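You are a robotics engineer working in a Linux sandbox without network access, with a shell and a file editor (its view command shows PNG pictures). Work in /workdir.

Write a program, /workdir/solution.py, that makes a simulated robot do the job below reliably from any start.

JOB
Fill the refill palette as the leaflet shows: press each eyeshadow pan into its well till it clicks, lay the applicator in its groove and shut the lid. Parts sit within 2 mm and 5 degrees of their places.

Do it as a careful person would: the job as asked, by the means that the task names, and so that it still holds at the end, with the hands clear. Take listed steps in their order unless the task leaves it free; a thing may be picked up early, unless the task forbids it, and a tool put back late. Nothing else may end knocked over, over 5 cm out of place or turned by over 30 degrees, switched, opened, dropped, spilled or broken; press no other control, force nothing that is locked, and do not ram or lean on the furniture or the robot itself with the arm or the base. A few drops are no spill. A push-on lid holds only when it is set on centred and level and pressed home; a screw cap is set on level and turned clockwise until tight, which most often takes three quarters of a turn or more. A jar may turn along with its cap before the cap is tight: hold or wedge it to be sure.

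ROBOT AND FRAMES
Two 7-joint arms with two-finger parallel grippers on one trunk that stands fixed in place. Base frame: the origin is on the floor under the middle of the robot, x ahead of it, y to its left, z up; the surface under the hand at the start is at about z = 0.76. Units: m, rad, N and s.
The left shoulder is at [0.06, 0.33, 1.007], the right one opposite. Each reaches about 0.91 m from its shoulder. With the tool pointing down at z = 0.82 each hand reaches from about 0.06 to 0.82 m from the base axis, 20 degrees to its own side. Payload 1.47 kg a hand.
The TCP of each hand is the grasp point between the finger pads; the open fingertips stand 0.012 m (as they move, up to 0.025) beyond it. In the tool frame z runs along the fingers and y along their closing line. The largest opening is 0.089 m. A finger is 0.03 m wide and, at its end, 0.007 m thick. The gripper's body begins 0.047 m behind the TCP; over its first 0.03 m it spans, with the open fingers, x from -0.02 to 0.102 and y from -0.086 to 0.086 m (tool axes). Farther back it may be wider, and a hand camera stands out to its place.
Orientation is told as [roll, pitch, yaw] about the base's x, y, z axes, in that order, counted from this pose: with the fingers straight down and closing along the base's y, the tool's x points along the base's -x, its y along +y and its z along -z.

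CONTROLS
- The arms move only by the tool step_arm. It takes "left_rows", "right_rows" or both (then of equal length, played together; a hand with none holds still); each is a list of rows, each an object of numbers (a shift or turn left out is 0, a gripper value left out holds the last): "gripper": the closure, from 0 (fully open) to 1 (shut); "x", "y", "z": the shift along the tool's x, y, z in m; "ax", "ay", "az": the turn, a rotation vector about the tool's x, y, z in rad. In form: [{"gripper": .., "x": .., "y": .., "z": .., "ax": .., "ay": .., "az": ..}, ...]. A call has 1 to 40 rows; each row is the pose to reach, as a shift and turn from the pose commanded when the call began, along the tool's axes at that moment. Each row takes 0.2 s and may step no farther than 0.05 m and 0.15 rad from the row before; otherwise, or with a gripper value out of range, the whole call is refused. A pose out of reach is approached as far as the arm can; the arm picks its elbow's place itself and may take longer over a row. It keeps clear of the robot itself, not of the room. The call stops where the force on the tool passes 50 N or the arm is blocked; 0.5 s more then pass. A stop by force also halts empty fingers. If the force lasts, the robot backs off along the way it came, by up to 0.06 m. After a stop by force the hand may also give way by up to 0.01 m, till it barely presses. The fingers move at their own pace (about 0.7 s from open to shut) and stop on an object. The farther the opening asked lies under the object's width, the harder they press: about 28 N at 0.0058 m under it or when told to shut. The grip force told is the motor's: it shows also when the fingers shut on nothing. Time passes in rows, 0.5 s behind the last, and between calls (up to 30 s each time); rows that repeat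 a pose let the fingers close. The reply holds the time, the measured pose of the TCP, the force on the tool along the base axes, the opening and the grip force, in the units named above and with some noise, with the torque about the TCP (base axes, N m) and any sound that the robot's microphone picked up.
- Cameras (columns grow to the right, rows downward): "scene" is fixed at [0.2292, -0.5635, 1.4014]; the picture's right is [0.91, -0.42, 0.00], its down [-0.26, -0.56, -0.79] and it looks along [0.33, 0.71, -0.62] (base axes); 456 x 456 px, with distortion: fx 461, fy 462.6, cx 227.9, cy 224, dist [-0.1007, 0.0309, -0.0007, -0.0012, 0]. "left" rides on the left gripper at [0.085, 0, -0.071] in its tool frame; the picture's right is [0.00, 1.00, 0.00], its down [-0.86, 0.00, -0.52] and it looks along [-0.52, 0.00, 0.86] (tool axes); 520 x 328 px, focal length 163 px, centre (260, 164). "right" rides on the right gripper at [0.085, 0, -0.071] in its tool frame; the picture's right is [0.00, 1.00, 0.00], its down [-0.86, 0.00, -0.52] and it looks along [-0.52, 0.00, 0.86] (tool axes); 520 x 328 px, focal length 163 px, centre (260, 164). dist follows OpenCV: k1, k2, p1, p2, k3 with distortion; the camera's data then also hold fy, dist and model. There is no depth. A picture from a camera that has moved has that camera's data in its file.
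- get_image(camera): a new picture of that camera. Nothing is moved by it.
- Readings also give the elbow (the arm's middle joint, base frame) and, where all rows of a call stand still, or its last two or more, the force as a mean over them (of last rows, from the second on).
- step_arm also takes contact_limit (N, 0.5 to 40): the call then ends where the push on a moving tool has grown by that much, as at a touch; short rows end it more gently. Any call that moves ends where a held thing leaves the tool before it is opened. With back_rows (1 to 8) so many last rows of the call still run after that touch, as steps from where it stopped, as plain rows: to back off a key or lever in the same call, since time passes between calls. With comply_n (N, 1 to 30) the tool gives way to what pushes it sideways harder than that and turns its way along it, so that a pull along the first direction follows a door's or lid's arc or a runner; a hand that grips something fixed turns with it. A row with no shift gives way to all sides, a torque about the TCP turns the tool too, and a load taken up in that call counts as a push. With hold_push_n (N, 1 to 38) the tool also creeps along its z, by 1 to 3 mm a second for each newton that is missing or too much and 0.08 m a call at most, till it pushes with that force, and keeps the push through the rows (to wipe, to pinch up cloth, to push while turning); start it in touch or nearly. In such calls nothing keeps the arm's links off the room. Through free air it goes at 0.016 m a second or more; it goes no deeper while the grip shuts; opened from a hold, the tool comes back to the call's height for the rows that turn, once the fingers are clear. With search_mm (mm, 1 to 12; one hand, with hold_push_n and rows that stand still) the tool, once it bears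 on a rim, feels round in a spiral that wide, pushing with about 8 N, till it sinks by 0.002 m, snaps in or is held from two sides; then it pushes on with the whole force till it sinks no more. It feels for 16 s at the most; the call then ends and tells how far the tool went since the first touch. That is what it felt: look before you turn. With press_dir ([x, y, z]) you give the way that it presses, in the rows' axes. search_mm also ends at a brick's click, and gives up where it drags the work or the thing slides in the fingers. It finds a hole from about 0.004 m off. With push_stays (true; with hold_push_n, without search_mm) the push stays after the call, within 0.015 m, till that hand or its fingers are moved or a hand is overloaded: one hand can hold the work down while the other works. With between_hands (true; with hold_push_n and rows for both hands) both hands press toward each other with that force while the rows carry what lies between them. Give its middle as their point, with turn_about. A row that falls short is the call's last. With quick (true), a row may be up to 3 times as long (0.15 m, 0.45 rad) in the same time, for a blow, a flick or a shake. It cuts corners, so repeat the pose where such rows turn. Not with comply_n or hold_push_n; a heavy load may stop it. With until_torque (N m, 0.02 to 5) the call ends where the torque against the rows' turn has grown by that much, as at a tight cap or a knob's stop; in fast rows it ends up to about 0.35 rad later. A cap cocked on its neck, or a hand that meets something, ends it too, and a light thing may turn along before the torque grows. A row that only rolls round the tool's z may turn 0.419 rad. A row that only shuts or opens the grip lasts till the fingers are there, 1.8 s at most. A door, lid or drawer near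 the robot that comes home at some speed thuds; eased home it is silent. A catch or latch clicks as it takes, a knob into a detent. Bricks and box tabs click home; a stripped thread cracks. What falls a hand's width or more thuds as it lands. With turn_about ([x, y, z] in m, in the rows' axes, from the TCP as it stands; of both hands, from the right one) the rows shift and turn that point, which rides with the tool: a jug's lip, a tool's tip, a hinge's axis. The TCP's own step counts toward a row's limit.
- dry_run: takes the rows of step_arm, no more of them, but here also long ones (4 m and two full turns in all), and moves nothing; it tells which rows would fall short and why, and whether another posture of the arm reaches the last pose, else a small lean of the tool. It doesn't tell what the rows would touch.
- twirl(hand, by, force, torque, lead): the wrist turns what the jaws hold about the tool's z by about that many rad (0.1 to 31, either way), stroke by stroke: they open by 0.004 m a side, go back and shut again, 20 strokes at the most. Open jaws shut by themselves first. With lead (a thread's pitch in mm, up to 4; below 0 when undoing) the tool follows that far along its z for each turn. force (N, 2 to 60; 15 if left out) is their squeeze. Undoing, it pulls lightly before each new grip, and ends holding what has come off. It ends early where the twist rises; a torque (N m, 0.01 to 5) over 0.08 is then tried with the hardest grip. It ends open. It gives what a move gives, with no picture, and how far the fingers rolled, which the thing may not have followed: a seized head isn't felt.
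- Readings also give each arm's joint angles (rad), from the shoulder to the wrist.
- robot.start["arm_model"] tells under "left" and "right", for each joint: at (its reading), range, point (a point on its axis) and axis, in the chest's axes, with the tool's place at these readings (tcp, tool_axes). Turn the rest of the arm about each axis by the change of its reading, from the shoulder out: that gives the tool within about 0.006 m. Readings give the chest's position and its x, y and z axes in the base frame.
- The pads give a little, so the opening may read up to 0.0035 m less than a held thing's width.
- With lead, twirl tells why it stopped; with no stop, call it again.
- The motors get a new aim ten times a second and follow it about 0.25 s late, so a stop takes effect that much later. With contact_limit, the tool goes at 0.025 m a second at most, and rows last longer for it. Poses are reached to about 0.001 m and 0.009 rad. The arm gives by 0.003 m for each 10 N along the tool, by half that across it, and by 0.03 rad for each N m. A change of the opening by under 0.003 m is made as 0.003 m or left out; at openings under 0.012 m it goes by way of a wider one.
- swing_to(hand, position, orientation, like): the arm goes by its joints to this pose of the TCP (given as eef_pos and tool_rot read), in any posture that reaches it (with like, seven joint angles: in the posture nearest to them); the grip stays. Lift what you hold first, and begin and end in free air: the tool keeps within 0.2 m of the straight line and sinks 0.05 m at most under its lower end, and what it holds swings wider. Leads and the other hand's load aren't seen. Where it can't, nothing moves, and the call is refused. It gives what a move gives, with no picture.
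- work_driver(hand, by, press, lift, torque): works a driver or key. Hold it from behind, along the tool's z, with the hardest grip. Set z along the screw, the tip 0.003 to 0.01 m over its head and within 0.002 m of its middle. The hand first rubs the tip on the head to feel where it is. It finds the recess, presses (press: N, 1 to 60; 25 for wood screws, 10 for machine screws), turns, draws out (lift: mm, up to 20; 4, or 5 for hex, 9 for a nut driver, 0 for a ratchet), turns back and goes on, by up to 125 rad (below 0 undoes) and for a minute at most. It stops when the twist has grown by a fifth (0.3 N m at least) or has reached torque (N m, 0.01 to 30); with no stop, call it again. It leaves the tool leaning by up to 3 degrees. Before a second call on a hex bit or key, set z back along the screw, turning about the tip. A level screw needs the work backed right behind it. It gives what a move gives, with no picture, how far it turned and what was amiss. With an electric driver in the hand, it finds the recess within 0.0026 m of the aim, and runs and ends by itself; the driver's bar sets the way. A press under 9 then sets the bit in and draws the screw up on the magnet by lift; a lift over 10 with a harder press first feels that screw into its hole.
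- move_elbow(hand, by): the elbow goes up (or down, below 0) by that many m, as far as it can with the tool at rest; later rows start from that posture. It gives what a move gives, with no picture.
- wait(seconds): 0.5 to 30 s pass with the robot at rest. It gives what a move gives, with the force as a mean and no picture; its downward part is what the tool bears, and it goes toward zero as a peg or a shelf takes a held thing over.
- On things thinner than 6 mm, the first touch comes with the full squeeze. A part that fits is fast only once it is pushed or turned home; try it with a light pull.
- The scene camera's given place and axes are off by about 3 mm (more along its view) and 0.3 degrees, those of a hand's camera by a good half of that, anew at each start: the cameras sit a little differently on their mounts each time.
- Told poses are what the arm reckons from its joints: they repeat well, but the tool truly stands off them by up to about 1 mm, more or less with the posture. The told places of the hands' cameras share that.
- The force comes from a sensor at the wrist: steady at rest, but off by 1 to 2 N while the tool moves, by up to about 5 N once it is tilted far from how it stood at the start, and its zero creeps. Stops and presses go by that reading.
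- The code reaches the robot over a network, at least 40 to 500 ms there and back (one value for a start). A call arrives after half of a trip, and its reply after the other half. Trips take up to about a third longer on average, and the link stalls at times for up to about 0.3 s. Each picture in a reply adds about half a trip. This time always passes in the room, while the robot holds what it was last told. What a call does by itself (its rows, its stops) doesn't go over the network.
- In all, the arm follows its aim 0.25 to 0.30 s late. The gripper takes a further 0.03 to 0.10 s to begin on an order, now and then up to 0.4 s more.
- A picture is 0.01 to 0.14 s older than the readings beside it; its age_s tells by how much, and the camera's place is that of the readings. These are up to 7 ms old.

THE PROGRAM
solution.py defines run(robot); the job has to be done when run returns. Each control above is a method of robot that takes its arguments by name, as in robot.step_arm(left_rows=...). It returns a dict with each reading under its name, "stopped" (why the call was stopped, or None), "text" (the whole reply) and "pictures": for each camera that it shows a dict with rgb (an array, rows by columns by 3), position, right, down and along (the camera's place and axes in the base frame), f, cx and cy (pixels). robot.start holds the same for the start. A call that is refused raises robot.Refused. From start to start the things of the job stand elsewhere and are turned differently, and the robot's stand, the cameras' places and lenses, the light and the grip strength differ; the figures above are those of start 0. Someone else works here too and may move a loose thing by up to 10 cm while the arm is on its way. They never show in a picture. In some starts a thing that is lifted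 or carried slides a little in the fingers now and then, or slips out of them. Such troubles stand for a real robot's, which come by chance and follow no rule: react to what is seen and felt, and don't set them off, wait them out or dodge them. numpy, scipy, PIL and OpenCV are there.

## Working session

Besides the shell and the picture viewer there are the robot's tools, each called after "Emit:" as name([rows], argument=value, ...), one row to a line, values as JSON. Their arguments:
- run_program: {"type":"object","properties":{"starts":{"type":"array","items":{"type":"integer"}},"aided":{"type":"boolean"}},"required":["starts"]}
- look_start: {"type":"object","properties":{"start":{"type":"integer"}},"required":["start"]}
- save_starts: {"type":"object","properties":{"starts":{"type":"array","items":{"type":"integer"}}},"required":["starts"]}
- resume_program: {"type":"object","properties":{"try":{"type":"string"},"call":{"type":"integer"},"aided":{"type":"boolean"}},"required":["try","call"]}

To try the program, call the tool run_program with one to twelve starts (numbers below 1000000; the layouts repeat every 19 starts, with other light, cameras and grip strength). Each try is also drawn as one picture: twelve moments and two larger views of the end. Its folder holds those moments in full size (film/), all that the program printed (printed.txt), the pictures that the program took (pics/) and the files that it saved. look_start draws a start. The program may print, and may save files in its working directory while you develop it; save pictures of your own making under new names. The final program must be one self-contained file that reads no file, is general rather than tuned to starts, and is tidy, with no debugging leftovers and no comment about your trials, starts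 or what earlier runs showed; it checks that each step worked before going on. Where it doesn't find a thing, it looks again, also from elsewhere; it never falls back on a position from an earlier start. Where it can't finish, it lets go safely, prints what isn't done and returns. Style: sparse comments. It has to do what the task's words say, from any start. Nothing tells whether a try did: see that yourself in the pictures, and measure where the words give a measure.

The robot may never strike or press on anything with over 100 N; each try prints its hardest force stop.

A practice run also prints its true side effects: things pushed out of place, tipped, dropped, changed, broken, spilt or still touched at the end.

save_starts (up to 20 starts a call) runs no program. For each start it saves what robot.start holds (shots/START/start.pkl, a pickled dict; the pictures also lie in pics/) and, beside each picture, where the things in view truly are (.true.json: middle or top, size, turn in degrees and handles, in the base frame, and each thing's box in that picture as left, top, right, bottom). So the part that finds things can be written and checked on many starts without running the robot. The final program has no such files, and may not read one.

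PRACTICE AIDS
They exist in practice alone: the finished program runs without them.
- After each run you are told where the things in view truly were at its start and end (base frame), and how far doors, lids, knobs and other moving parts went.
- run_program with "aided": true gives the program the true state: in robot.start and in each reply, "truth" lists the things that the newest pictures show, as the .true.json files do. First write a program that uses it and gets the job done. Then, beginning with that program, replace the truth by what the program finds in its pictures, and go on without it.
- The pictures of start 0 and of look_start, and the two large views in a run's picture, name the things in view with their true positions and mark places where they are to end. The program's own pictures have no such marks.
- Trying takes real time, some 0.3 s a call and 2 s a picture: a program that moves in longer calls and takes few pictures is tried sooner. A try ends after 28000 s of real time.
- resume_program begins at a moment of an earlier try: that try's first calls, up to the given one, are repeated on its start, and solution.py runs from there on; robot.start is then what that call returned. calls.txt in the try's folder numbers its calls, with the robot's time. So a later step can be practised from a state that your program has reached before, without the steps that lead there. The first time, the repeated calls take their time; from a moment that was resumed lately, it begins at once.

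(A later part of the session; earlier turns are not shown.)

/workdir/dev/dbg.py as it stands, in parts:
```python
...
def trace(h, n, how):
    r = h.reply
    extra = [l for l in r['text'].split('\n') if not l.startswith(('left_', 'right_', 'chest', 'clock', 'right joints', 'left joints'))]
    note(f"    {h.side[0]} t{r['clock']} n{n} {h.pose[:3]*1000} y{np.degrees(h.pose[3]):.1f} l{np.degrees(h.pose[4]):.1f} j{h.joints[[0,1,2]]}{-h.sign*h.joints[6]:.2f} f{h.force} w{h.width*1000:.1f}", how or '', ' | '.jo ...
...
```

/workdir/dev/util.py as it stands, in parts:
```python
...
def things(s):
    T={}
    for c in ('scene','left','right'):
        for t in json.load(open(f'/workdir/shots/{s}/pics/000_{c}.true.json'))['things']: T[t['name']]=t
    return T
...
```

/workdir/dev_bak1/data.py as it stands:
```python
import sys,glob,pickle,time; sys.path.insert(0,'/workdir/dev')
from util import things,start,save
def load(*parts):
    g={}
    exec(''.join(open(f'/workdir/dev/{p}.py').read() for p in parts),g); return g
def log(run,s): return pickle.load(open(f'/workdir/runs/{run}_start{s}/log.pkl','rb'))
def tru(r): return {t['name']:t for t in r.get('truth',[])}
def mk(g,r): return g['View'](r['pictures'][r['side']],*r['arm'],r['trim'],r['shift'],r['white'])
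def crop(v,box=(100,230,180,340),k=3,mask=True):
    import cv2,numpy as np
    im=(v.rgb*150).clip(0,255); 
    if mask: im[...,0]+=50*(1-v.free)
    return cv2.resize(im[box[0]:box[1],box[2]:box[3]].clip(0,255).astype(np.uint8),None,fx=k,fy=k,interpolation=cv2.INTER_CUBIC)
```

```bash
cd /workdir && cat dev/job.py
```

```text
def title(name):
    return name + ' pan' if name in WELLS else name


def half_size(name):
    return np.full(2, PAN_HALF) if name in WELLS else APPLICATOR_HALF


def usual_top(name):
    return TRAY + PAN_HEIGHT if name in WELLS else TOP + 2 * APPLICATOR_HALF[1]


def sighted(name, top):
    """The height of the outline by which a thing is measured."""
    return top if name in WELLS else top - APPLICATOR_HALF[1]


class Job:
    def __init__(self, robot):
        self.hands = [Hand(robot, side) for side in ('left', 'right')]
        self.palette = self.leaflet = None
        self.drawn = np.zeros(2)
        self.things, self.tops = {}, {name: usual_top(name) for name in PLACES}
        self.lifted, self.filled, self.blocked = set(), [], []
        self.lid_down = self.shut = False

    # Room to move

    def gaps(self, hand, poses, width, palette=None, lid=True):
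        """For each pose, the hand's distance from the leaflet and the open lid."""
        palette = self.palette if palette is None else palette
        balls = hand_balls(width)
        points = np.array([p + balls[:, :3] @ R.T for p, R in map(hand.eased, poses)])
        foot, axes = self.leaflet
        reach = LEAFLET_WIDTH / 2 + .03
        gap = box_distance((points - foot) @ axes, (-reach, 0, 0), (reach, LEAFLET_LENGTH, .2))
        if lid and not self.lid_down:
            x, y = np.moveaxis(local(palette, points) - [0, PALETTE[1]], -1, 0)
            across = np.stack([y, points[..., 2] - TOP], -1) @ turn(np.pi - LID_OPEN)
            gap = np.minimum(gap, box_distance(np.dstack([x, across]), (-PALETTE[0], 0, -LID_THICK), (PALETTE[0], .116, 0)))
        return (gap - balls[:, 3]).min(1)

    def finger_room(self, name, goal, opening):
        """The open fingertips' distance from the low things that they might land on."""
        tips = place(goal[[0, 1, 3]], lattice(np.linspace(-.015, .015, 5), np.outer((-1, 1), opening / 2 + np.array([0, .007])).ravel()), 0)
        boxes = [(self.palette, PALETTE, TOP)]
        boxes += [(np.r_[place(self.palette, WELLS[c], 0)[:2], self.palette[2]], PAN_HALF, SEATED) for c in self.filled]
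        boxes += [(pose, half_size(other), SEATED) for other, pose in self.things.items() if other != name]
        return min([box_distance(local(pose, tips), -half, half).min() for pose, half, top in boxes if top > goal[2]] + [1])

    def park(self, hand):
        if not hand.parked:
            rest = hand.wound(np.array([.38, .42 * hand.sign, .95, -.9 * hand.sign, 0]))
            rest[3] = hand.pose[3] + np.clip(rest[3] - hand.pose[3], -1.5, 1.5)
            hand.parked = hand.move(at_height(hand.pose, max(HIGH, hand.pose[2])), rest)
            if hand.parked:
                hand.straighten()

    def free(self, hand, way, width):
        """Whether the way keeps a margin, which may be narrow only toward its ends."""
        poses = np.array(between(way, .015))
        gaps = self.gaps(hand, poses, width)
        margin = np.min([gaps[k] + .2 * np.linalg.norm((poses - poses[k])[:, :2], axis=1) for k in (0, -1)], 0)
        return (gaps > (margin - .003).clip(.002, .018)).all()

    def detours(self, hand, goal):
        """Pairs of poses on ways round the lid's ends that stay over the table, shortest first."""
        start = hand.pose
        pairs = [np.linspace(start, goal, 4)[1:3, :2]]
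        pairs += [place(self.palette, [(x * side, y) for y in ys], 0)[:, :2] for side in (-1, 1) for x in (.145, .17, .2)
                  for ys in ((.16, .04), (.11, .02), (.03, -.02), (.02, .14))]
        pairs.sort(key=lambda pair: np.linalg.norm(np.diff([start[:2], *pair, goal[:2]], axis=0), axis=1).sum())
        for pair in pairs:
            for shares in ((.3, .7), (0, 0), (1, 1), (0, 1), (.5, .5), (0, .5), (.5, 1)):
                vias = np.c_[pair, (LOW, LOW), start[3:] + np.outer(shares, (goal - start)[3:])]
                if all(via[0] > self.leaflet[0][0] - TABLE_DEPTH and hand.stretch(via) < REACH
                       and abs(hand.twist(via)) < 2.95 and abs(hand.wound(via)[3] - via[3]) < 1 for via in vias):
                    yield vias

    def route(self, hand, goal, width):
        """A free way to goal: over the lid, or with a load as low as may be, lest it fall far."""
        close = np.linalg.norm((goal - hand.pose)[:2]) < .065 and abs(wrap(goal[3] - hand.pose[3])) < .2
        goal = hand.near(goal) if close else hand.wound(goal)
        options = [(0, [])] if close else []
        if hand.load is not None:
            detours = [[], *self.detours(hand, goal)]
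            options += [(z, vias) for z in (LOW, .815, .83, .86) for vias in detours]
        for z, vias in options + [(HIGH, [])]:
            way = [at_height(pose, max(z, pose[2])) for pose in (hand.pose, *vias, goal)]
            if z == HIGH or self.gaps(hand, way, width).min() > 0 and self.free(hand, [hand.pose, *way, goal], width):
                if hand.load is not None: note('  ROUTE', z, len(vias))  #dbg
                return [*way, goal]

    def travel(self, hand, goal, width=None):
        """Takes the hand to goal, if need be by way of a better posture; tells whether it arrived."""
        twisted = abs(hand.joints[0]) > 2.4 or abs(hand.joints[2]) > 1.3
        for anew in (twisted and hand.load is None, True):
            for other in self.hands:
                if other is not hand or anew:
                    self.park(other)
            if hand.move(*self.route(hand, goal, hand.width if width is None else width), width=width):
                return True
        return False

    def spot(self, xy, z, yaw, lean=0., palette=None):
        palette = self.palette if palette is None else palette
        return np.r_[place(palette, xy, z), palette[2] + yaw, lean]

    # Finding things

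    def allowed(self, points, name):
        """Rules out the things pictured on the leaflet and the empty groove, which looks like the applicator."""
        foot, axes = self.leaflet
        d = (points - foot) @ axes
        ok = (d[..., 2] < -.01) | (abs(d[..., 0]) > LEAFLET_WIDTH / 2 + .03)
        if name == 'applicator' and name not in self.lifted:
            ok &= (abs(local(self.palette, points) - GROOVE) > GROOVE_HALF).any(-1)
        return ok

    def notice(self, view, centre, radius):
        """The loose things that the view shows near centre, each with its score and flat pose."""
        found = match_pans(view, centre, radius, TRAY + PAN_HEIGHT, self.allowed)
        found['applicator'] = match_applicator(view, centre, radius, TRAY + .011, self.allowed)
        return {name: match for name, match in found.items() if match[0] > .38 and name not in self.filled}

    def locate(self, view, name, near, top, radius):
        """The exact flat pose of a thing close by, if the view shows it."""
        z = sighted(name, top)
        if name in WELLS:
            score, pose = match_pans(view, near[:2], radius, z, self.allowed)[name]
        else:
            score, pose = match_applicator(view, near[:2], radius, z, self.allowed)
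        if score > .25:
            pose, count, share = (fit_pan if name in WELLS else fit_applicator)(view, pose, z)
            error(name, pose, round(score, 2), count, round(share, 2))  #dbg
            return pose

    def survey(self):
        pairs = []
        for hand in self.hands:
            self.park(hand)
        for x, y, lean in ((.46, .13, .5), (.56, .17, .2)):
            for hand in self.hands:
                goal = hand.wound(np.array([x, y * hand.sign, .95, 0, lean]))
                hand.move(at_height(hand.pose, max(HIGH, hand.pose[2])), goal, width=0)
            pairs.append([hand.look('survey') for hand in self.hands])
        score, *self.leaflet = find_leaflet(pairs)
        note('leaflet', score, self.leaflet[0] * 1000)  #dbg
        views = sum(pairs, [])
        self.palette = max((match_palette(view, (), np.array([.58, 0]), .25, ALL_WAYS, .002) for view in views),
                           key=lambda match: match[0])[1]
        scores = {}
        for view in views:
            for name, (score, pose) in self.notice(view, np.array([.6, 1.2 * view.p[1]]), .28).items():
                if score > scores.get(name, 0):
                    scores[name], self.things[name] = score, pose
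        for name in scores: error(name, self.things[name], scores[name])  #dbg
        for hand in self.hands:
            self.inspect(hand, .006)

    def see_palette(self, hand, view, play=.001, wide=False):
        """Updates the palette's pose and the camera's height from the view, if it shows the palette."""
        searches = [(.015, self.palette[2] + np.radians(np.arange(-6, 7, 2)), .001), (.13, ALL_WAYS, .002)]
        for radius, yaws, step in searches[wide:]:
            view.p[2] = view.told[2] + hand.lift
            score, pose = match_palette(view, self.filled, self.palette[:2], radius, yaws, step)
            pose, count, share = fit_palette(view, pose, self.filled, play)
            error('palette', pose, round(score), count, round(share, 2), round((view.p - view.told)[2] * 1000, 1))  #dbg
            if score > 350 and count > 120 and share > .55:
                self.palette, hand.lift = pose, (view.p - view.told)[2]
                return True
        return False

    def inspect(self, hand, play=.001):
        """Looks at the palette from above, from other sides too if need be."""
        for aside in (0, .05, -.05, .1, -.1):
            out = self.palette[:2] - hand.shoulder[:2]
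            yaw = np.arctan2(out[1], out[0]) + .4 * hand.sign
            goal = np.r_[place(np.r_[self.palette[:2], yaw], (.02, aside), HIGH), yaw, 0]
            while hand.stretch(goal) > REACH + .02 or self.gaps(hand, [goal], hand.width, lid=False)[0] < .02:
                goal[:2] -= .01 * out / np.linalg.norm(out)
            self.travel(hand, goal)
            if self.see_palette(hand, hand.look('inspect'), play, wide=True):
                return
        raise Unfinished('the palette was not found')

    def hover(self, hand, where, width=None):
        """Goes to a pose over the palette, following the palette if it has moved; gives the view from there."""
        for _ in range(4):
            goal = where()
            arrived = self.travel(hand, goal, width)
            view = hand.look('hover')
            if not self.see_palette(hand, view):
                self.inspect(hand)
            elif arrived and np.linalg.norm((where() - goal)[:2]) < .012 and abs(wrap(where()[3] - goal[3])) < .15:
                return view
        raise Unfinished('the hand could not get over the palette')

    def search(self, name):
        """Looks over the table from one place after another for a loose thing."""
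        last = self.things.pop(name, None)
        self.tops.pop(name, None)
        stations = [(x, y) for x in (.6, .48, .68) for y in (.22, -.22, 0)]
        if last is not None:
            stations = [(last[0] - .02, last[1])] + sorted(stations, key=lambda xy: np.hypot(*(last[:2] - xy)))
        for x, y in stations:
            hand = self.hands[int(y < 0)]
            goal = np.array([x, y, HIGH + .02, 0, .1])
            while self.gaps(hand, [goal], .05)[0] < .02 and goal[0] > .4:
                goal[0] -= .01
            self.travel(hand, goal, .05)
            found = self.notice(hand.look('search ' + name), goal[:2] - [.02, 0], .25)
            if name in found:
                self.things[name] = found[name][1]
                error(name, found[name][1], found[name][0])  #dbg
                return
        raise Unfinished(f'the {title(name)} was not found')

    # Sliding the palette

    def owner(self, name):
        if name not in self.things:
            self.search(name)
        return min(self.hands, key=lambda hand: np.linalg.norm(self.things[name][:2] - hand.shoulder[:2]))

    def seat(self, hand, name, z, lean=0., palette=None):
        """The fingertips' pose over the place where the thing belongs."""
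        if name in WELLS:
            return self.spot(WELLS[name], z, np.pi / 2, lean, palette)
        ways = [self.spot(GROOVE, z, yaw, lean, palette) for yaw in (0, np.pi)]
        return min(ways, key=lambda pose: attitude(pose[3])[0, 0] + 2 * (abs(hand.twist(pose)) > 2.9))

    def workable(self, shift, work):
        """Whether each (hand, thing, lean) can be put in with the palette shifted so far."""
        palette = self.palette + [*shift, 0]
        seats = [(hand, self.seat(hand, name, TOP, lean, palette)) for hand, name, lean in work]
        return all(hand.stretch(pose) < EASY_REACH and self.gaps(hand, [pose], .032, palette, lid=False)[0] > .012
                   for hand, pose in seats)

    def make_room(self, hand, name, lean):
        """Draws the palette nearer if the hands cannot reach the places still to fill."""
        work = [(self.owner(n), n, 0.) for n in self.things if n != name and n in WELLS] + [(hand, name, lean)]
        if not self.workable((0, 0), work[-1:] if self.filled else work):
            shift = next((s for s in np.arange(.01, .25, .01) if self.workable((-s, 0), work)), .1)
            self.slide(np.array([-shift - .01, 0]))

    def slide_back(self):
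        """Returns the palette toward where it lay, as far as its groove stays within reach."""
        work, away = [(self.owner('applicator'), 'applicator', 0.)], np.linalg.norm(self.drawn)
        for way in np.arange(away - .025, .01, -.005):
            if self.workable(-self.drawn / away * (way + .008), work):
                return self.slide(-self.drawn / away * way)

    def slide(self, shift):
        """Takes the palette by the wall in front of its groove and slides it."""
        note('SLIDE', shift * 1000)  #dbg
        depth, opening = TOP - .0035, .0135

        def trouble(hand, xy, yaw):
            ends = [self.spot(xy, depth, yaw, palette=self.palette + [*k * shift, 0]) for k in (0, 1)]
            return (abs(xy[0]) + 20 * max(max(map(hand.stretch, ends)) - .61, 0)
                    + (max(abs(hand.twist(pose)) for pose in ends) > 2.95)
                    + 20 * max(.025 - self.gaps(hand, ends, opening, lid=False).min(), 0))

        for _ in range(4):
            hand, xy, yaw = min(((hand, (x, -.0522), yaw) for hand in self.hands for x in (-.03, 0, .03)
                                 for yaw in (0, np.pi)), key=lambda hold: trouble(*hold))
            self.hover(hand, lambda: self.spot(xy, TOP + .025, yaw), opening)
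            hand.move(hand.near(self.spot(xy, TOP + .011, yaw)), step=.01)
            if hand.touch(depth) < depth + .0015:
                hand.still(1, 0)
                if abs(hand.width - .0085) < .003:
                    start = hand.pose
                    hand.move(start + [*shift, 0, 0, 0], step=.008, contact_limit=10)
                    went = (hand.pose - start)[:2]
                    self.palette, self.drawn, shift = self.palette + [*went, 0], self.drawn + went, shift - went
                hand.let_go()
            hand.rise(TOP + .025)
            if self.see_palette(hand, hand.look('slid')) and np.linalg.norm(shift) < .008:
                return
        raise Unfinished('the palette could not be slid')

    # Picking

    def grasp(self, name, z):
        """The best hand, fingertip pose and opening to take a thing."""
        owner, pose, pan = self.owner(name), self.things[name], name in WELLS
        openings = (.038, .0325) if pan else (.024, .014)
        options = []
        for hand in self.hands:
            for yaw in pose[2] + np.add.outer(np.arange(0, 4, 1 if pan else 2) * np.pi / 2, (0, -.09, .09)).ravel():
                goals = [np.r_[pose[:2], z + .008 * lean, yaw, lean] for lean in np.arange(7 if pan else 1) * .04]
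                goal = next((goal for goal in goals if hand.stretch(goal) < REACH), None)
                if goal is None:
                    continue
                gap = self.gaps(hand, between([goal, at_height(goal, HIGH)], .02), openings[0]).min()
                twist = hand.twist(goal)
                cost = (60 * max(.025 - gap, 0) + 4 * goal[4] + 3 * abs(wrap(yaw - pose[2], np.pi / 2))
                        + (abs(twist) > 3) + 15 * max(hand.stretch(goal) - .62, 0) + (hand is not owner)
                        + .05 * abs(twist - hand.twist(self.seat(hand, name, TOP))))
                for extra, opening in zip((0, .3), openings):
                    extra += 300 * np.clip(.002 - self.finger_room(name, goal, opening), 0, .005)
                    extra += sum(w == opening and abs(wrap(a - yaw, np.pi)) < .3 for a, w in self.blocked)
                    options.append((cost + extra, hand, goal, opening))
        if not options:
            raise Unfinished(f'the {title(name)} is out of reach')
        return min(options, key=lambda option: option[0])[1:]

    def approach(self, name):
        """Measures the thing from just above it; gives the hand, its grasp and opening if it lies as expected."""
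        self.owner(name)
        top = self.tops.get(name, usual_top(name) + .004)
        hand, goal, opening = self.grasp(name, top - .006)
        if name in self.tops:
            self.make_room(hand, name, goal[4])
        arrived = self.travel(hand, at_height(goal, top + .033), opening)
        pose = self.locate(hand.look('above ' + name), name, self.things[name], top, .05)
        if pose is None:
            return self.search(name)
        self.things[name] = pose
        askew = wrap(pose[2] - goal[3], np.pi / 2 if name in WELLS else np.pi)
        if np.linalg.norm(pose[:2] - goal[:2]) > .015:
            self.tops.pop(name, None)
        elif arrived and abs(askew) < .25:
            goal[:2] = pose[:2]
            if abs(hand.twist(goal + [0, 0, 0, askew, 0])) < 3:
                goal[3] += askew
            return hand, hand.near(goal), opening

    def feel(self, hand, name, goal):
        """Finds out by a light touch how high a thing lies that has been moved."""
        self.travel(hand, at_height(goal, LOW + .005), 0)
        top = hand.touch(TABLE + .003) + .0005
        note('  FELT', name, round(top * 1000, 1), (truth_of(name) or {}).get('foot_top_z'))  #dbg
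        hand.rise(top + .01)
        if top > TABLE + .006:
            level = PAN_LEVELS[abs(PAN_LEVELS - top).argmin()]
            self.tops[name] = level if name in WELLS and abs(level - top) < .0015 else top

    def grip(self, hand, name, goal, opening):
        """Takes the thing; gives where the middle of its top lies from the fingertips, in tool axes."""
        top, half = self.tops.pop(name), half_size(name)
        hand.move(at_height(goal, top + .007), step=.01)
        short = hand.touch(goal[2]) - goal[2]
        if short > .002:
            self.blocked.append((goal[3], opening))
        if short < .0045:
            hand.still(1, 0)
            if abs(hand.width - 2 * half[1]) < .003:
                hand.look('gripped ' + name)  #dbg
                held = (np.r_[self.things[name][:2], top] - hand.pose[:3]) @ hand.R * [1, 0, 1]
                note('  HELD', name, held * 1000)  #dbg
                hand.load = held + block(np.zeros(3), 0, half, TIP, TIP + min(2 * half[1], PAN_HEIGHT))
                return held
            hand.still(3, opening)
        hand.rise(top + .02)

    def set_down(self, hand):
        """Puts the load on the tray where this hand last took a thing from it; gives its flat pose."""
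        note('  SETDOWN')  #dbg
        hand.rise(LOW)
        self.travel(hand, at_height(hand.bench, LOW))
        hand.touch(TABLE + .003)
        hand.let_go()
        hand.rise(LOW)
        return hand.pose[[0, 1, 3]]

    # Putting in

    def press_in(self, hand, colour, lean, held):
        """Presses the held pan into its well and lets go of it; tells whether it snapped in."""
        def proud():
            return (hand.pose[:3] + hand.R @ held)[2] - SEATED

        self.hover(hand, lambda: self.seat(hand, colour, TOP + .024, lean))
        inhand(hand, colour, held)  #dbg
        goal = hand.near(self.seat(hand, colour, SEATED, lean))
        goal[:3] -= attitude(*goal[3:]) @ held
        hand.heard.clear()
        hand.move(at_height(goal, goal[2] + .018), at_height(goal, goal[2] + .011), step=.005)
        hand.move(goal, step=.003, contact_limit=3)
        note('  touch', round(proud() * 1000, 1), (goal - hand.pose)[:3] @ hand.R * 1000)  #dbg
        hand.push(20)
        if not hand.snapped() and proud() > .0028:
            hand.still(9, hold_push_n=24, search_mm=4, press_dir=(-hand.R[2]).tolist())
        if not hand.snapped() and proud() < .0028:
            hand.push(27)
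        note('  PRESS', colour, hand.side, round(proud() * 1000, 1), hand.heard)  #dbg
        if not hand.snapped() and proud() > .0028 and hand.bench is not None:
            self.things[colour] = self.set_down(hand)
            return False
        self.things[colour] = hand.pose[[0, 1, 3]]
        hand.let_go()
        hand.rise(TOP + .03)
        return hand.snapped()

    def press_home(self, hand, colour):
        """Presses on a pan that lies loose in its well; tells whether it is home."""
        view = self.hover(hand, lambda: self.seat(hand, colour, TOP + .04), 0)
        goal = hand.near(self.seat(hand, colour, TOP + .025))
        pose = self.locate(view, colour, goal, SEATED + .001, .015)
        if pose is None or np.linalg.norm(pose[:2] - goal[:2]) > .003 or abs(wrap(pose[2] - goal[3], np.pi / 2)) > .12:
            return False
        hand.move(goal, step=.01)
        hand.heard.clear()
        if hand.touch(SEATED - .002) < SEATED + .003:
            for force in (20, 28):
                if not hand.snapped():
                    hand.push(force)
        home = hand.snapped() or abs(hand.pose[2] - SEATED) < .0012
        note('  HOME', colour, round(hand.pose[2] * 1000, 1), hand.heard)  #dbg
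        hand.rise(TOP + .03)
        return home

    def lay_in(self, hand, name, lean, held):
        """Lays the held applicator in its groove; tells whether it lies right."""
        self.hover(hand, lambda: self.seat(hand, name, TOP + .025))
        inhand(hand, name, held)  #dbg
        goal = hand.near(self.seat(hand, name, TOP + .0005))
        goal[:2] -= (attitude(*goal[3:]) @ held)[:2]
        hand.move(at_height(goal, TOP + .016), at_height(goal, TOP + .01), step=.004)
        hand.move(goal, step=.002, contact_limit=3)
        self.things[name] = hand.pose[[0, 1, 3]]
        hand.let_go()
        hand.rise(TOP + .03)
        return self.true_up(hand, name)

    def true_up(self, hand, name):
        """Nudges the applicator to the middle of its groove; tells whether it lies there."""
        for _ in range(4):
            view = self.hover(hand, lambda: self.seat(hand, name, TOP + .05), .014)
            goal = self.seat(hand, name, TOP + .02)
            pose = self.locate(view, name, goal, TOP + .004, .015)
            seat(name)  #dbg
            if pose is None or abs(wrap(pose[2] - goal[3], np.pi)) > .09:
                return False
            along, across = local(self.palette, pose) - GROOVE
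            note('  LIES', round(along * 1000, 1), round(across * 1000, 1))  #dbg
            if abs(along) < .0013 and abs(across) < .003:
                return True
            off = turn(self.palette[2]) @ [along, across * (abs(across) > .003)]
            hand.move(hand.near(goal + [*off, 0, 0, 0]), width=0, step=.01)
            hand.touch(TOP + .001)
            hand.move(hand.pose - [*off, .0006, 0, 0], step=.001)
            hand.rise(TOP + .02)
        return False

    def attempt(self, name):
        """Takes one step toward having the thing in its place; tells whether it is in."""
        over = self.approach(name)
        if over is None:
            return False
        hand, goal, opening = over
        pan = name in WELLS
        if name not in self.tops:
            there = np.linalg.norm(local(self.palette, goal) - PLACES[name]) < .012
            if there and (self.press_home if pan else self.true_up)(hand, name):
                return True
            self.feel(hand, name, goal)
            return False
        top = self.tops[name]
        held = self.grip(hand, name, goal, opening)
        if held is None:
            return False
        if name not in self.lifted:
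            hand.bench = goal
            self.lifted.add(name)
        if pan and hand.bench is not None and goal is not hand.bench and (top not in PAN_LEVELS or held[2] > -.004):
            self.things[name] = self.set_down(hand)
            return False
        return (self.press_in if pan else self.lay_in)(hand, name, goal[4], held)

    def fill(self, name):
        note('==', name)  #dbg
        self.blocked = []
        for _ in range(20):
            try:
                if self.attempt(name):
                    self.filled.append(name)
                    del self.things[name]
                    hand = next(hand for hand in self.hands if not hand.parked)
                    self.see_palette(hand, hand.look('seated ' + name))
                    seat(name)  #dbg
                    return
            except Dropped as fall:
                note('  LOST', name)  #dbg
                self.things[name][:2] = fall.args[0]
                self.search(name)
        raise Unfinished(f'the {title(name)} could not be put in')

    # The lid

    def lid_way(self, x, yaw):
        """Poses and openings in which the fingers straddle the lid's free edge and follow it down."""
        angles = np.linspace(LID_OPEN, .3, 32)
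        widths = np.interp(angles, [.3, .5, .8], [.085, .06, .04])
        ys = PALETTE[1] - LID_LENGTH * np.cos(angles) - np.interp(angles, [1.1, LID_OPEN], [0, .014]) + widths / 2
        zs = TOP + LID_LENGTH * np.sin(angles) - np.interp(angles, [.3, .8], [.008, .014]) + fingertip(widths) - TIP
        return [self.spot((x, y), z, yaw) for y, z in zip(ys, zs)], widths

    def lower_lid(self):
        """Guides the lid down till it rests on the pans' side; gives the hand that did it, and its yaw."""
        def trouble(hand, x, yaw):
            way = self.lid_way(x, yaw)[0]
            return (abs(x) + 5 * max(max(map(hand.stretch, way)) - .6, 0) + (max(abs(hand.twist(p)) for p in way) > 2.9)
                    + 20 * max(.03 - self.gaps(hand, way, .06, lid=False).min(), 0))

        hand, x, yaw = min(((hand, x, yaw) for hand in self.hands for x in (-.06, -.035, .035, .06) for yaw in (0, np.pi)),
                           key=lambda hold: trouble(*hold))
        note('  lid by', hand.side, x, yaw, trouble(hand, x, yaw))  #dbg
        self.hover(hand, lambda: at_height(self.lid_way(x, yaw)[0][0], HIGH), .04)
        way, widths = self.lid_way(x, yaw)
        hand.move(hand.near(way[0]), step=.005, contact_limit=4)
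        hand.play([hand.eased(pose) for pose in way], widths, contact_limit=8)
        hand.move(hand.pose + [*turn(self.palette[2]) @ [0, -.012], 0, 0, 0], step=.002, contact_limit=4)
        hand.rise(TOP + .05)
        return hand, yaw

    def shut_lid(self):
        note('== lid')  #dbg
        for _ in range(3):
            hand, yaw = self.lower_lid()
            hand.heard.clear()
            hand.look('lid')  #dbg
            hand.move(hand.near(self.spot((0, -.05), TOP + .048, yaw)), width=0)
            self.lid_down = hand.touch(SHUT - .004) > SHUT - .002
            for force in (4, 8, 14, 22):
                if self.lid_down and 'click' not in hand.heard:
                    hand.push(force)
            self.shut = self.lid_down and ('click' in hand.heard or hand.pose[2] < SHUT + .0008)
            note('  LID', hand.pose[2], hand.heard)  #dbg
            hand.rise(TOP + .06)
            hand.look('shut')  #dbg
            if self.shut:
                return
            if self.lid_down:
                break
        raise Unfinished('the lid did not click shut')

    def work(self):
        self.survey()
        for colour in WELLS:
            self.fill(colour)
        self.slide_back()
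        self.fill('applicator')
        self.shut_lid()

    def leave(self):
        """Puts down whatever is still held and takes the hands clear."""
        for hand in self.hands:
            with contextlib.suppress(Dropped, hand.robot.Refused):
                if hand.load is not None:
                    hand.bench = hand.pose if hand.bench is None else hand.bench
                    self.set_down(hand)
        for hand in self.hands:
            with contextlib.suppress(Dropped, hand.robot.Refused):
                self.park(hand)


def run(robot):
    job = Job(robot)
    JOB.append(job)  #dbg
    try:
        job.work()
    except (Unfinished, robot.Refused) as trouble:
        left = [title(name) for name in PLACES if name not in job.filled] + ['lid']
        print(f'Stopped: {trouble}. Not done: {", ".join(left)}.')
    except Exception:  #dbg
        traceback.print_exc()  #dbg
    else:
        print('All pans and the applicator are in, and the lid is shut.')
    job.leave()
    dump()  #dbg
```

```bash
cd /workdir && ls && cat t5.py t6.py t7.py show.py sm.sh dev/data.py dev/x2.py && ls runs | tail -30
```

```text
__pycache__
build.sh
dev
dev_bak1
dev_bak2
pics
runs
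shots
show.py
sm.sh
solution.py
start0
t.py
t1.py
t2.py
t3.py
t4.py
t5.py
t6.py
t7.py
tab.py
v
import sys,time,glob,os; sys.path.insert(0,'dev')
from data import *
G=load('head','view','find','hand')
globals().update({k:v for k,v in G.items() if not k.startswith('__') and k not in('log',)})
rows=[]
for d in sorted(glob.glob('runs/01[456]_*')):
    run,s=d[5:8],int(d.split('start')[1])
    if not os.path.exists(d+'/log.pkl'): continue
    for k,(tag,r) in enumerate(log(run,s)):
        if not tag.startswith('above') or 'appl' in tag: continue
        c=tag.split()[1]; t=tru(r).get(c+' eyeshadow pan')
        if c not in('cream','brown','pink') and k%3: continue
        if not t or t['tilt'] not in (0,1,180): continue
        v=mk(G,r); z=t['foot_top_z'][1]; tip=r['arm'][0][:2]
        if np.linalg.norm(tip-t['centre'][:2])>.07: continue
        poses,sc=match_pans(v,np.array(t['centre'][:2]),.05,z); sc=sc[c]
        tr=(0,0,0,0,0); fa=(0,0,0,0)
        for i in np.argsort(-sc)[:8]:
            if sc[i]<.05: break
            p,n,sh=fit_pan(v,poses[i],z)
            ok=np.linalg.norm(p[:2]-t['centre'][:2])<.005 and abs(wrap(p[2]-np.radians(t['yaw']),np.pi/2))<.07
            q=sc[i]*sh**3
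            if ok and q>tr[0]: tr=(q,sc[i],n,sh,v.swell*1000)
            if not ok and q>fa[0]: fa=(q,sc[i],n,sh)
        rows.append((c,f'{run}:{s}:{k}',t['tilt'],tr,fa))
for c in COLOURS:
    R=[r for r in rows if r[0]==c and r[2]<90]
    T=np.array([r[3] for r in R]); F=np.array([r[4] for r in R])
    print(c,len(R),'true min',T.min(0).round(2),'swell max',T[:,4].max().round(2),'false max',F.max(0).round(2))
for r in rows:
    if r[3][0]<r[4][0]+.2 or r[2]>90: print(r[:3],np.round(r[3],2),np.round(r[4],2))
import sys; sys.path.insert(0,'dev')
from data import *
G=load('head','view','find','hand')
globals().update({k:v for k,v in G.items() if not k.startswith('__') and k not in('log',)})
ims=[]
for a in sys.argv[1:]:
    run,s,k=a.split(':'); tag,r=log(run,int(s))[int(k)]; v=mk(G,r)
    c=tag.split()[1]; t=[t for _,q in log(run,int(s))[:int(k)+1] if (t:=tru(q).get(c+' eyeshadow pan'))][-1]; z=t['foot_top_z'][1]
    uv=v.pixels(np.r_[t['centre'][:2],z]).round().astype(int); K=4
    box=(uv[1]-40,uv[1]+40,uv[0]-40,uv[0]+40); im=np.ascontiguousarray(crop(v,box,K,False))
    poses,sc=match_pans(v,np.array(t['centre'][:2]),.05,z); sc=sc[c]; out=[]
    for i in np.argsort(-sc)[:8]:
        if sc[i]<.05: break
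        p,n,sh=fit_pan(v,poses[i],z); out.append((round(sc[i],2),round(sh,2),round(v.swell*1000,1),np.round((p[:2]-t['centre'][:2])*1000).tolist(),round(np.degrees(wrap(p[2]-np.radians(t['yaw']),np.pi/2)))))
        for q in v.pixels(place(p,np.array([[-1,-1],[1,-1],[1,1],[-1,1]])*.0127,z)): cv2.circle(im,tuple(((q-[box[2],box[0]]+.5)*K).round().astype(int).tolist()),2,(255,0,0),-1)
    print(a,t['tilt'],str(out[:1]+out[4:7]).replace('np.float64','').replace('np.float32','')); ims.append(im)
while len(ims)%4: ims.append(ims[0]*0)
save('a',np.vstack([np.hstack(ims[i:i+4]) for i in range(0,len(ims),4)]))
import sys,glob,os; sys.path.insert(0,'dev')
from data import *
G=load('head','view','find','hand')
globals().update({k:v for k,v in G.items() if not k.startswith('__') and k not in('log',)})
D=[]
for d in sorted(glob.glob('runs/01[2456]_*')):
    run,s=d[5:8],int(d.split('start')[1])
    if not os.path.exists(d+'/log.pkl'): continue
    L=log(run,s); last={}
    for k,(tag,r) in enumerate(L):
        t=tru(r).get('cream eyeshadow pan')
        if tag in('above cream',) and t and np.linalg.norm(r['arm'][0][:2]-t['centre'][:2])<.02 and 'white' in r: D.append((f'{run}:{s}:{k}',r,t))
print(len(D))
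def variant(v,pose,z,f,norm):
    if norm: v.rgb=v.rgb/(v.rgb.mean(2,keepdims=True)+norm)
    tint=v.warp(v.rgb,place(pose,lattice(*[np.linspace(-.007,.007,8)]*2),z))[0].mean((0,1))
    hue=tint-f*STEEL*(tint@STEEL)/(STEEL@STEEL)
    return fit_edges(v,pose,outline(np.zeros(2),np.full(2,.0127),z,-hue/(hue@tint),.001,.004),(3,2,1.5),.02,swell=.002)
rng=np.random.default_rng(0)
for f,norm in ((.96,0),(1,0),(1.02,0),(1,.1),(1,.5)):
    out=[]
    for n,r,t in D:
        z=t['foot_top_z'][1]; p0=np.r_[t['centre'][:2],np.radians(t['yaw'])]; R=[]
        for i in range(4):
            v=mk(G,r); p,c,sh=variant(v,p0+rng.uniform(-1,1,3)*[.002,.002,.08],z,f,norm); R.append([*((p-p0)[:2]@r['arm'][1][:2,:2]*1000),sh,getattr(v,'swell',0)*1000])
        R=np.array(R); out.append(f"{np.ptp(R[:,:2],axis=0).max():.1f}/{R[:,2].min():.2f}/{np.median(R[:,3]):.1f}/{np.median(R[:,0]):.1f}")
    print(f,norm,' '.join(out))
import sys; sys.path.insert(0,'dev')
from data import *
import cv2
G=load('head','view','find','hand')
ims=[]
for a in sys.argv[1:]:
    run,s,k,*z=a.split(':'); r=log(run,int(s))[int(k)][1]; v=mk(G,r)
    im=crop(v,(20,280,130,390),2,False) if not z else cv2.resize(crop(v,(0,328,0,520),1,False),(824,520))[:,152:672]
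    im=np.ascontiguousarray(im); cv2.putText(im,a,(5,15),0,.5,(255,255,0)); ims.append(im)
while len(ims)%3 and len(ims)>3: ims.append(ims[0]*0)
save('a',np.vstack([np.hstack(ims[i:i+3]) for i in range(0,len(ims),3)]))
for d in "$@"; do echo "##### $d: $(tail -1 $d/printed.txt)"; grep -E "^==|PRESS|SEAT|touch |INHAND|LOST|TRUTH|FELT|SLIDE|SETDOWN|HOME|LIES|LID|ROUTE|STRAIGHTEN|out of reach|search|NOTE|thud|pop" $d/trace.txt | grep -v "TRUTH refill palette lid" | sed -E "s/^ +[lr] t.*(STRAIGHTEN|out of reach|search_mm|thud|pop).*/<\1>/; s/ eyeshadow pan//; s/\['snap'\]/snap/; s/(INHAND|PRESS|SEAT|FELT|LOST) [a-z]+/\1/; s/ tilt / t/; s/(touch [-0-9.]+) \[.*/\1/; s/INHAND/IN/; s/PRESS (l|r)[a-z]+/P\1/; s/ROUTE 0\.8 0//; s/ROUTE 0\./R/; s/ *look [0-9]+ search [a-z]+ side.*/ search/; s/<STRAIGHTEN>//; s/TRUTH refill palette \[.*->/PAL/" | cut -c1-150 | paste -sd' ' | sed 's/==/\n/g' | tr -s ' ' | sed -E 's/ snap SEAT \[[^]]*\] 0.773 0/ ok/' | python3 -c "
import sys,re
for l in sys.stdin:
    l=l.strip()
    m=re.fullmatch(r'(\w+) (R\d+ \d )?IN \[ ?(\S+) (\S+) (\S+) ?\] t[01] touch (\S+) P(.) (\S+) ok',l)
    if m and abs(float(m[5]))<1.3 and abs(float(m[3]))<2.6: print(m[1][:2]+m[7]+m[6],end=' ')
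    elif l: print('\n '+l,end='\n ')
print()
" | grep -v '^ *$'; done
import numpy as np,sys,glob,pickle,time; sys.path.insert(0,'/workdir/dev')
from util import things,start,save
def load(*parts):
    g={}
    exec(''.join(open(f'/workdir/dev/{p}.py').read() for p in parts),g); return g
def log(run,s): return pickle.load(open(f'/workdir/runs/{run}_start{s}/log.pkl','rb'))
def tru(r): return {t['name']:t for t in r.get('truth',[])}
def mk(g,r): return g['View'](r['pictures'][r['side']],*r['arm'],np.ravel(r['trim'])[0],r['shift'],r['white'])
def crop(v,box=(100,230,180,340),k=3,mask=True):
    import cv2,numpy as np
    im=(v.rgb*150).clip(0,255); 
    if mask: im[...,0]+=50*(1-v.free)
    return cv2.resize(im[box[0]:box[1],box[2]:box[3]].clip(0,255).astype(np.uint8),None,fx=k,fy=k,interpolation=cv2.INTER_CUBIC)
def run(robot):
    job = Job(robot); JOB.append(job)
    for h in job.hands: job.park(h)
    h = job.hands[0]
    first = True
    for x in (.31, .36, .42, .5):
        for y in (.1, .2, .3):
            out = []
            for yaw in np.radians(np.arange(0, 360, 45)):
                g = h.wound(np.array([x, y, .8, yaw, 0.]))
                poses = [h.pose + (g - h.pose) * k / 3 for k in (1, 2, 3)] + [np.r_[x, y, .768, g[3], .35], np.r_[x, y, .776, g[3], -.3], np.r_[x, y, .776, g[3], -1.]]
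                rows = []
                for p, R in map(frame, poses):
                    row = np.r_[(p - h.p) @ h.R, Rotation.from_matrix(h.R.T @ R).as_rotvec()]
                    rows.append(dict(zip(('x', 'y', 'z', 'ax', 'ay', 'az'), row.tolist())))
                try: t = robot.dry_run(left_rows=rows)['text']
                except robot.Refused as e: t = 'REF ' + str(e)
                if first and 'short' in t and 'row 6' in t: print(t[:500]); first = False
                note(x, y, round(np.degrees(yaw)), t[:400])
                bad = re.findall(r'row (\d): ([^(;]*)', t)
                out.append(f"{np.degrees(yaw):.0f}:" + (','.join(a + b[:8].replace('joint ', 'j') for a, b in bad[:1]) or 'OK') + f"[{h.stretch(poses[3]):.2f},{h.stretch(poses[5]):.2f},{h.twist(poses[5]):.1f}]")
            print(x, y, ' '.join(out))
    dump()
009_start23
009_start24
009_start25
009_start26
009_start27
009_start28
010_start30
011_start30
012_start31
012_start32
013_start31
014_start31
014_start41
014_start42
014_start43
014_start45
014_start46
015_start42
015_start43
015_start45
015_start47
015_start48
015_start52
016_start45
016_start52
016_start53
016_start54
016_start55
016_start56
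017_start0
```

View /workdir/start0/pics/000_scene.png

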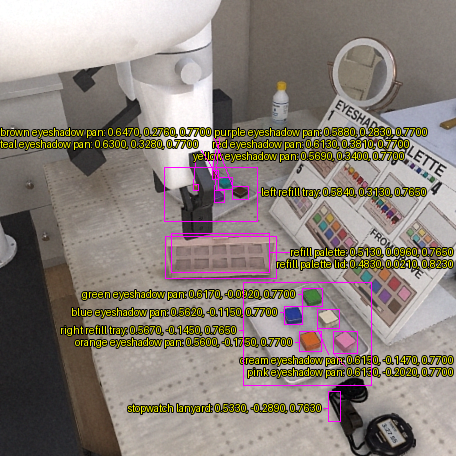

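```bash
cd /workdir && cat dev/util.py && cat t4.py | head -30 && python - <<'E'
import sys; sys.path.insert(0,'dev')
from util import *
for s in range(19):
    T=things(s)
    print(s, list(T.keys()) if s==0 else '')
    break
E
python t5.py 2>&1 | tail -30
```

```text
import pickle,cv2,numpy as np
def proj(pic,P):
    d=np.asarray(P)-pic['position']
    z=d@pic['along']
    return np.stack([pic['cx']+pic['f']*(d@pic['right'])/z,pic['cy']+pic['f']*(d@pic['down'])/z],-1)
def rect(pic,c,yaw,z,half,res,off=0.5):
    xs=np.arange(-half[0],half[0],res)+res/2; ys=np.arange(half[1],-half[1],-res)-res/2
    X,Y=np.meshgrid(xs,ys); ca,sa=np.cos(yaw),np.sin(yaw)
    P=np.stack([c[0]+ca*X-sa*Y,c[1]+sa*X+ca*Y,X*0+z],-1)
    uv=(proj(pic,P)-off).astype(np.float32)
    return cv2.remap(pic['rgb'],uv[...,0],uv[...,1],cv2.INTER_CUBIC)
def grid(im,half,res,step=0.01):
    im=im.copy()
    for x in np.arange(-np.floor(half[0]/step)*step,half[0],step):
        u=int(round((x+half[0])/res)); cv2.line(im,(u,0),(u,8),(255,255,0),1); cv2.putText(im,f'{x*1000:.0f}',(u-10,20),0,0.35,(255,255,0))
    for y in np.arange(-np.floor(half[1]/step)*step,half[1],step):
        u=int(round((half[1]-y)/res)); cv2.line(im,(0,u),(8,u),(255,255,0),1); cv2.putText(im,f'{y*1000:.0f}',(10,u+4),0,0.35,(255,255,0))
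    return im
def save(n,im): cv2.imwrite(f'/workdir/v/{n}.png',np.ascontiguousarray(im[:,:,::-1]))
import json
def things(s):
    T={}
    for c in ('scene','left','right'):
        for t in json.load(open(f'/workdir/shots/{s}/pics/000_{c}.true.json'))['things']: T[t['name']]=t
    return T
def start(s): return pickle.load(open(f'/workdir/shots/{s}/start.pkl','rb'))
import sys,time; sys.path.insert(0,'dev')
from data import *
G=load('head','dbg','view','find','hand','job')
globals().update({k:v for k,v in G.items() if not k.startswith('__') and k not in('log',)})
class R: pass
from collections import Counter
tot=Counter()
for s in range(19):
    r=R(); r.start=start(s); T=things(s); j=Job(r)
    fp=lambda t: np.r_[t['centre'][:2],np.radians(t['yaw'])]
    j.palette=fp(T['refill palette'])
    for n in PLACES:
        t=T.get('eyeshadow applicator' if n=='applicator' else n+' eyeshadow pan')
        if t: j.things[n]=fp(t)
    lf=[t for n,t in T.items() if 'leaflet' in n]
    j.leaflet=LEAF[s] if 'LEAF' in globals() else None
    if j.leaflet is None:
        x=max([t['centre'][0] for n,t in T.items() if 'tray' in n]+[j.palette[0]+.02])
        j.leaflet=(np.array([max(x,j.palette[0])+.118,-.15,TABLE]),leaflet_axes(0))
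    def slide(sh): j.palette=j.palette+[*sh,0]; out.append(f'S{sh[0]*1000:.0f}')
    j.slide=slide; out=[]; t0=time.time()
    for n in list(j.things):
        hand,goal,op=j.grasp(n,usual_top(n)-.006)
        j.make_room(hand,n,goal[4])
        hand.pose=goal; hand.joints[6]=-hand.sign*hand.twist(goal); hand.load=1
        OUT.clear(); way=j.route(hand,j.seat(hand,n,TOP+.024,goal[4]),.028)
        L=np.linalg.norm(np.diff([hand.pose]+way,axis=0)[:,:2],axis=1).sum()
        k=OUT[-1][8:].replace('0.',''); tot[k]+=1; out.append(f'{k.replace(" ","/")}:{L*100:.0f}')
        if n in WELLS: j.filled.append(n)
        del j.things[n]
0 ['refill palette', 'eyeshadow applicator', 'cream eyeshadow pan', 'yellow eyeshadow pan', 'orange eyeshadow pan', 'red eyeshadow pan', 'pink eyeshadow pan', 'green eyeshadow pan', 'teal eyeshadow pan', 'blue eyeshadow pan', 'purple eyeshadow pan', 'brown eyeshadow pan', 'refill palette lid', 'left refill tray', 'right refill tray', 'stopwatch lanyard']
cream 27 true min [ 0.    0.    0.    0.   -0.29] swell max 0.29 false max [ 0.32  0.51 74.    0.97]
yellow 3 true min [6.9e-01 6.9e-01 7.6e+01 1.0e+00 6.0e-02] swell max 0.15 false max [0 0 0 0]
orange 11 true min [ 0.74  0.74 76.    1.   -0.66] swell max 0.22 false max [ 0.57  0.74 75.    0.99]
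red 11 true min [ 0.58  0.58 76.    1.   -1.13] swell max 0.14 false max [ 0.36  0.8  62.    0.82]
pink 25 true min [ 0.54  0.54 76.    1.   -0.34] swell max 0.46 false max [ 0.32  0.45 76.    1.  ]
green 9 true min [ 0.75  0.75 76.    1.   -0.3 ] swell max 0.03 false max [ 0.69  0.7  76.    1.  ]
teal 10 true min [ 0.41  0.41 76.    1.   -0.61] swell max 0.24 false max [ 0.5   0.61 71.    0.93]
blue 2 true min [7.5e-01 7.5e-01 7.6e+01 1.0e+00 1.0e-02] swell max 0.39 false max [0 0 0 0]
purple 16 true min [ 0.51  0.51 76.    1.   -0.45] swell max 0.33 false max [ 0.25  0.68 65.    0.86]
brown 21 true min [ 0.33  0.37 72.    0.95 -2.21] swell max 0.29 false max [ 0.42  0.86 67.    0.88]
('green', '015:45:45', 0) [ 0.85  0.85 76.    1.   -0.08] [ 0.69  0.69 76.    1.  ]
('green', '016:55:33', 180) [0 0 0 0 0] [0 0 0 0]
('green', '016:55:39', 180) [0 0 0 0 0] [0 0 0 0]
('green', '016:55:45', 180) [0 0 0 0 0] [0 0 0 0]
('green', '016:55:51', 180) [0 0 0 0 0] [0 0 0 0]
('green', '016:55:57', 180) [0 0 0 0 0] [0 0 0 0]
('green', '016:55:63', 180) [0 0 0 0 0] [0 0 0 0]
('cream', '016:56:7', 0) [0 0 0 0 0] [2.0e-02 9.0e-02 4.4e+01 5.8e-01]
```

```bash
cd /workdir && python - <<'E'
import sys; sys.path.insert(0,'dev')
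from data import *
import glob,os
LF={}
for d in sorted(glob.glob('runs/0*')):
    f=d+'/trace.txt'
    if os.path.exists(f):
        for l in open(f):
            if l.startswith('leaflet'):
                LF[int(d.split('start')[1])%19]=l.strip()[8:]
for s in range(19):
    T=things(s)
    o=[(n,np.round(t['centre'],2).tolist()) for n,t in T.items() if 'eyeshadow' not in n and 'refill' not in n and 'centre' in t]
    tr=[np.round(t['centre'][:2],2).tolist() for n,t in T.items() if 'tray' in n]
    print(s,LF.get(s,'')[-22:],'pal',np.round(T['refill palette']['centre'][:2],2),round(T['refill palette']['yaw']),tr,o)
E
python show.py 016:55:33 016:56:7 016:56:6
```

```text
0  pal [0.51 0.1 ] 158 [[0.58, 0.31], [0.57, -0.14]] [('stopwatch lanyard', [0.53, -0.29, 0.76])]
1  pal [0.56 0.04] 103 [[0.64, 0.27], [0.6, -0.19]] [('little powder bowl', [0.61, 0.51, 0.78])]
2  pal [0.52 0.04] 37 [[0.55, -0.19]] [('stopwatch lanyard', [0.53, -0.34, 0.76]), ('knotted lanyard hank', [0.57, -0.33, 0.77])]
3 [ 725.5 -176.   760. ] pal [ 0.63 -0.06] -89 [[0.61, -0.28]] [('little powder bowl', [0.61, 0.41, 0.78]), ('knotted lanyard hank', [0.62, -0.43, 0.77])]
4 [ 826.2 -125.9  760. ] pal [0.7  0.06] -20 [[0.71, 0.28], [0.71, -0.2]] [('little powder bowl', [0.71, 0.51, 0.78])]
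5 43 [ 782. -140.  760.] pal [ 0.65 -0.01] -79 [[0.66, -0.24]] [('little powder bowl', [0.66, 0.46, 0.78]), ('stopwatch lanyard', [0.64, -0.39, 0.76])]
6  pal [0.64 0.01] 176 [[0.65, -0.23]] [('little powder bowl', [0.66, 0.46, 0.78]), ('stopwatch lanyard', [0.63, -0.39, 0.76])]
7 82 [ 771. -172.  760.] pal [ 0.63 -0.08] 28 [[0.67, -0.3]] [('stopwatch lanyard', [0.63, -0.44, 0.76]), ('whistle', [0.64, -0.47, 0.77])]
8 [ 730.1 -206.   760. ] pal [ 0.59 -0.08] -166 [[0.62, -0.29], [0.61, 0.12]] [('stopwatch lanyard', [0.58, -0.49, 0.76])]
9 89 [ 777. -128.  760.] pal [0.61 0.02] 0 [[0.67, 0.26], [0.64, -0.19]] [('stopwatch lanyard', [0.63, -0.34, 0.76])]
10 41 [ 766. -184.  760.] pal [ 0.6  -0.08] -6 [[0.64, -0.26]] [('little powder bowl', [0.66, 0.41, 0.78]), ('makeup sponge', [0.8, 0.4, 0.78])]
11 05 [ 734. -134.  760.] pal [ 0.6  -0.02] -88 [[0.6, -0.23], [0.62, 0.22]] [('stopwatch lanyard', [0.58, -0.39, 0.76])]
12 35 [ 777. -140.  760.] pal [ 0.64 -0.01] -102 [] [('stopwatch lanyard', [0.63, -0.45, 0.76]), ('little powder bowl', [0.66, 0.46, 0.78])]
13 78 [ 673. -130.  760.] pal [ 0.52 -0.01] -102 [[0.56, -0.24]] [('knotted lanyard hank', [0.57, -0.38, 0.77]), ('leaflet', [0.76, -0.14, 0.89]), ('stopwatch lanyard', [0.53, -0.39, 0.76])]
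14 09 [ 729. -166.  760.] pal [ 0.64 -0.06] -81 [[0.62, -0.3]] [('little powder bowl', [0.61, 0.41, 0.78]), ('makeup sponge', [0.75, 0.4, 0.78]), ('sponge dish', [0.75, 0.4, 0.77])]
15 [ 674.9 -156.   760. ] pal [ 0.55 -0.06] 45 [[0.6, 0.2], [0.55, -0.29]] [('stopwatch lanyard', [0.53, -0.44, 0.76])]
16 72 [ 731. -124.  760.] pal [ 0.57 -0.02] -172 [[0.61, -0.23]] [('stopwatch lanyard', [0.58, -0.39, 0.76]), ('knotted lanyard hank', [0.62, -0.38, 0.77])]
17 08212 [678. -84. 760.] pal [0.55 0.06] -158 [[0.56, -0.14], [0.58, 0.28]] [('stopwatch lanyard', [0.53, -0.34, 0.76])]
18 85 [679.4 -82.  760. ] pal [0.51 0.05] -161 [[0.58, 0.26], [0.55, -0.18]] [('stopwatch lanyard', [0.53, -0.34, 0.76])]
```

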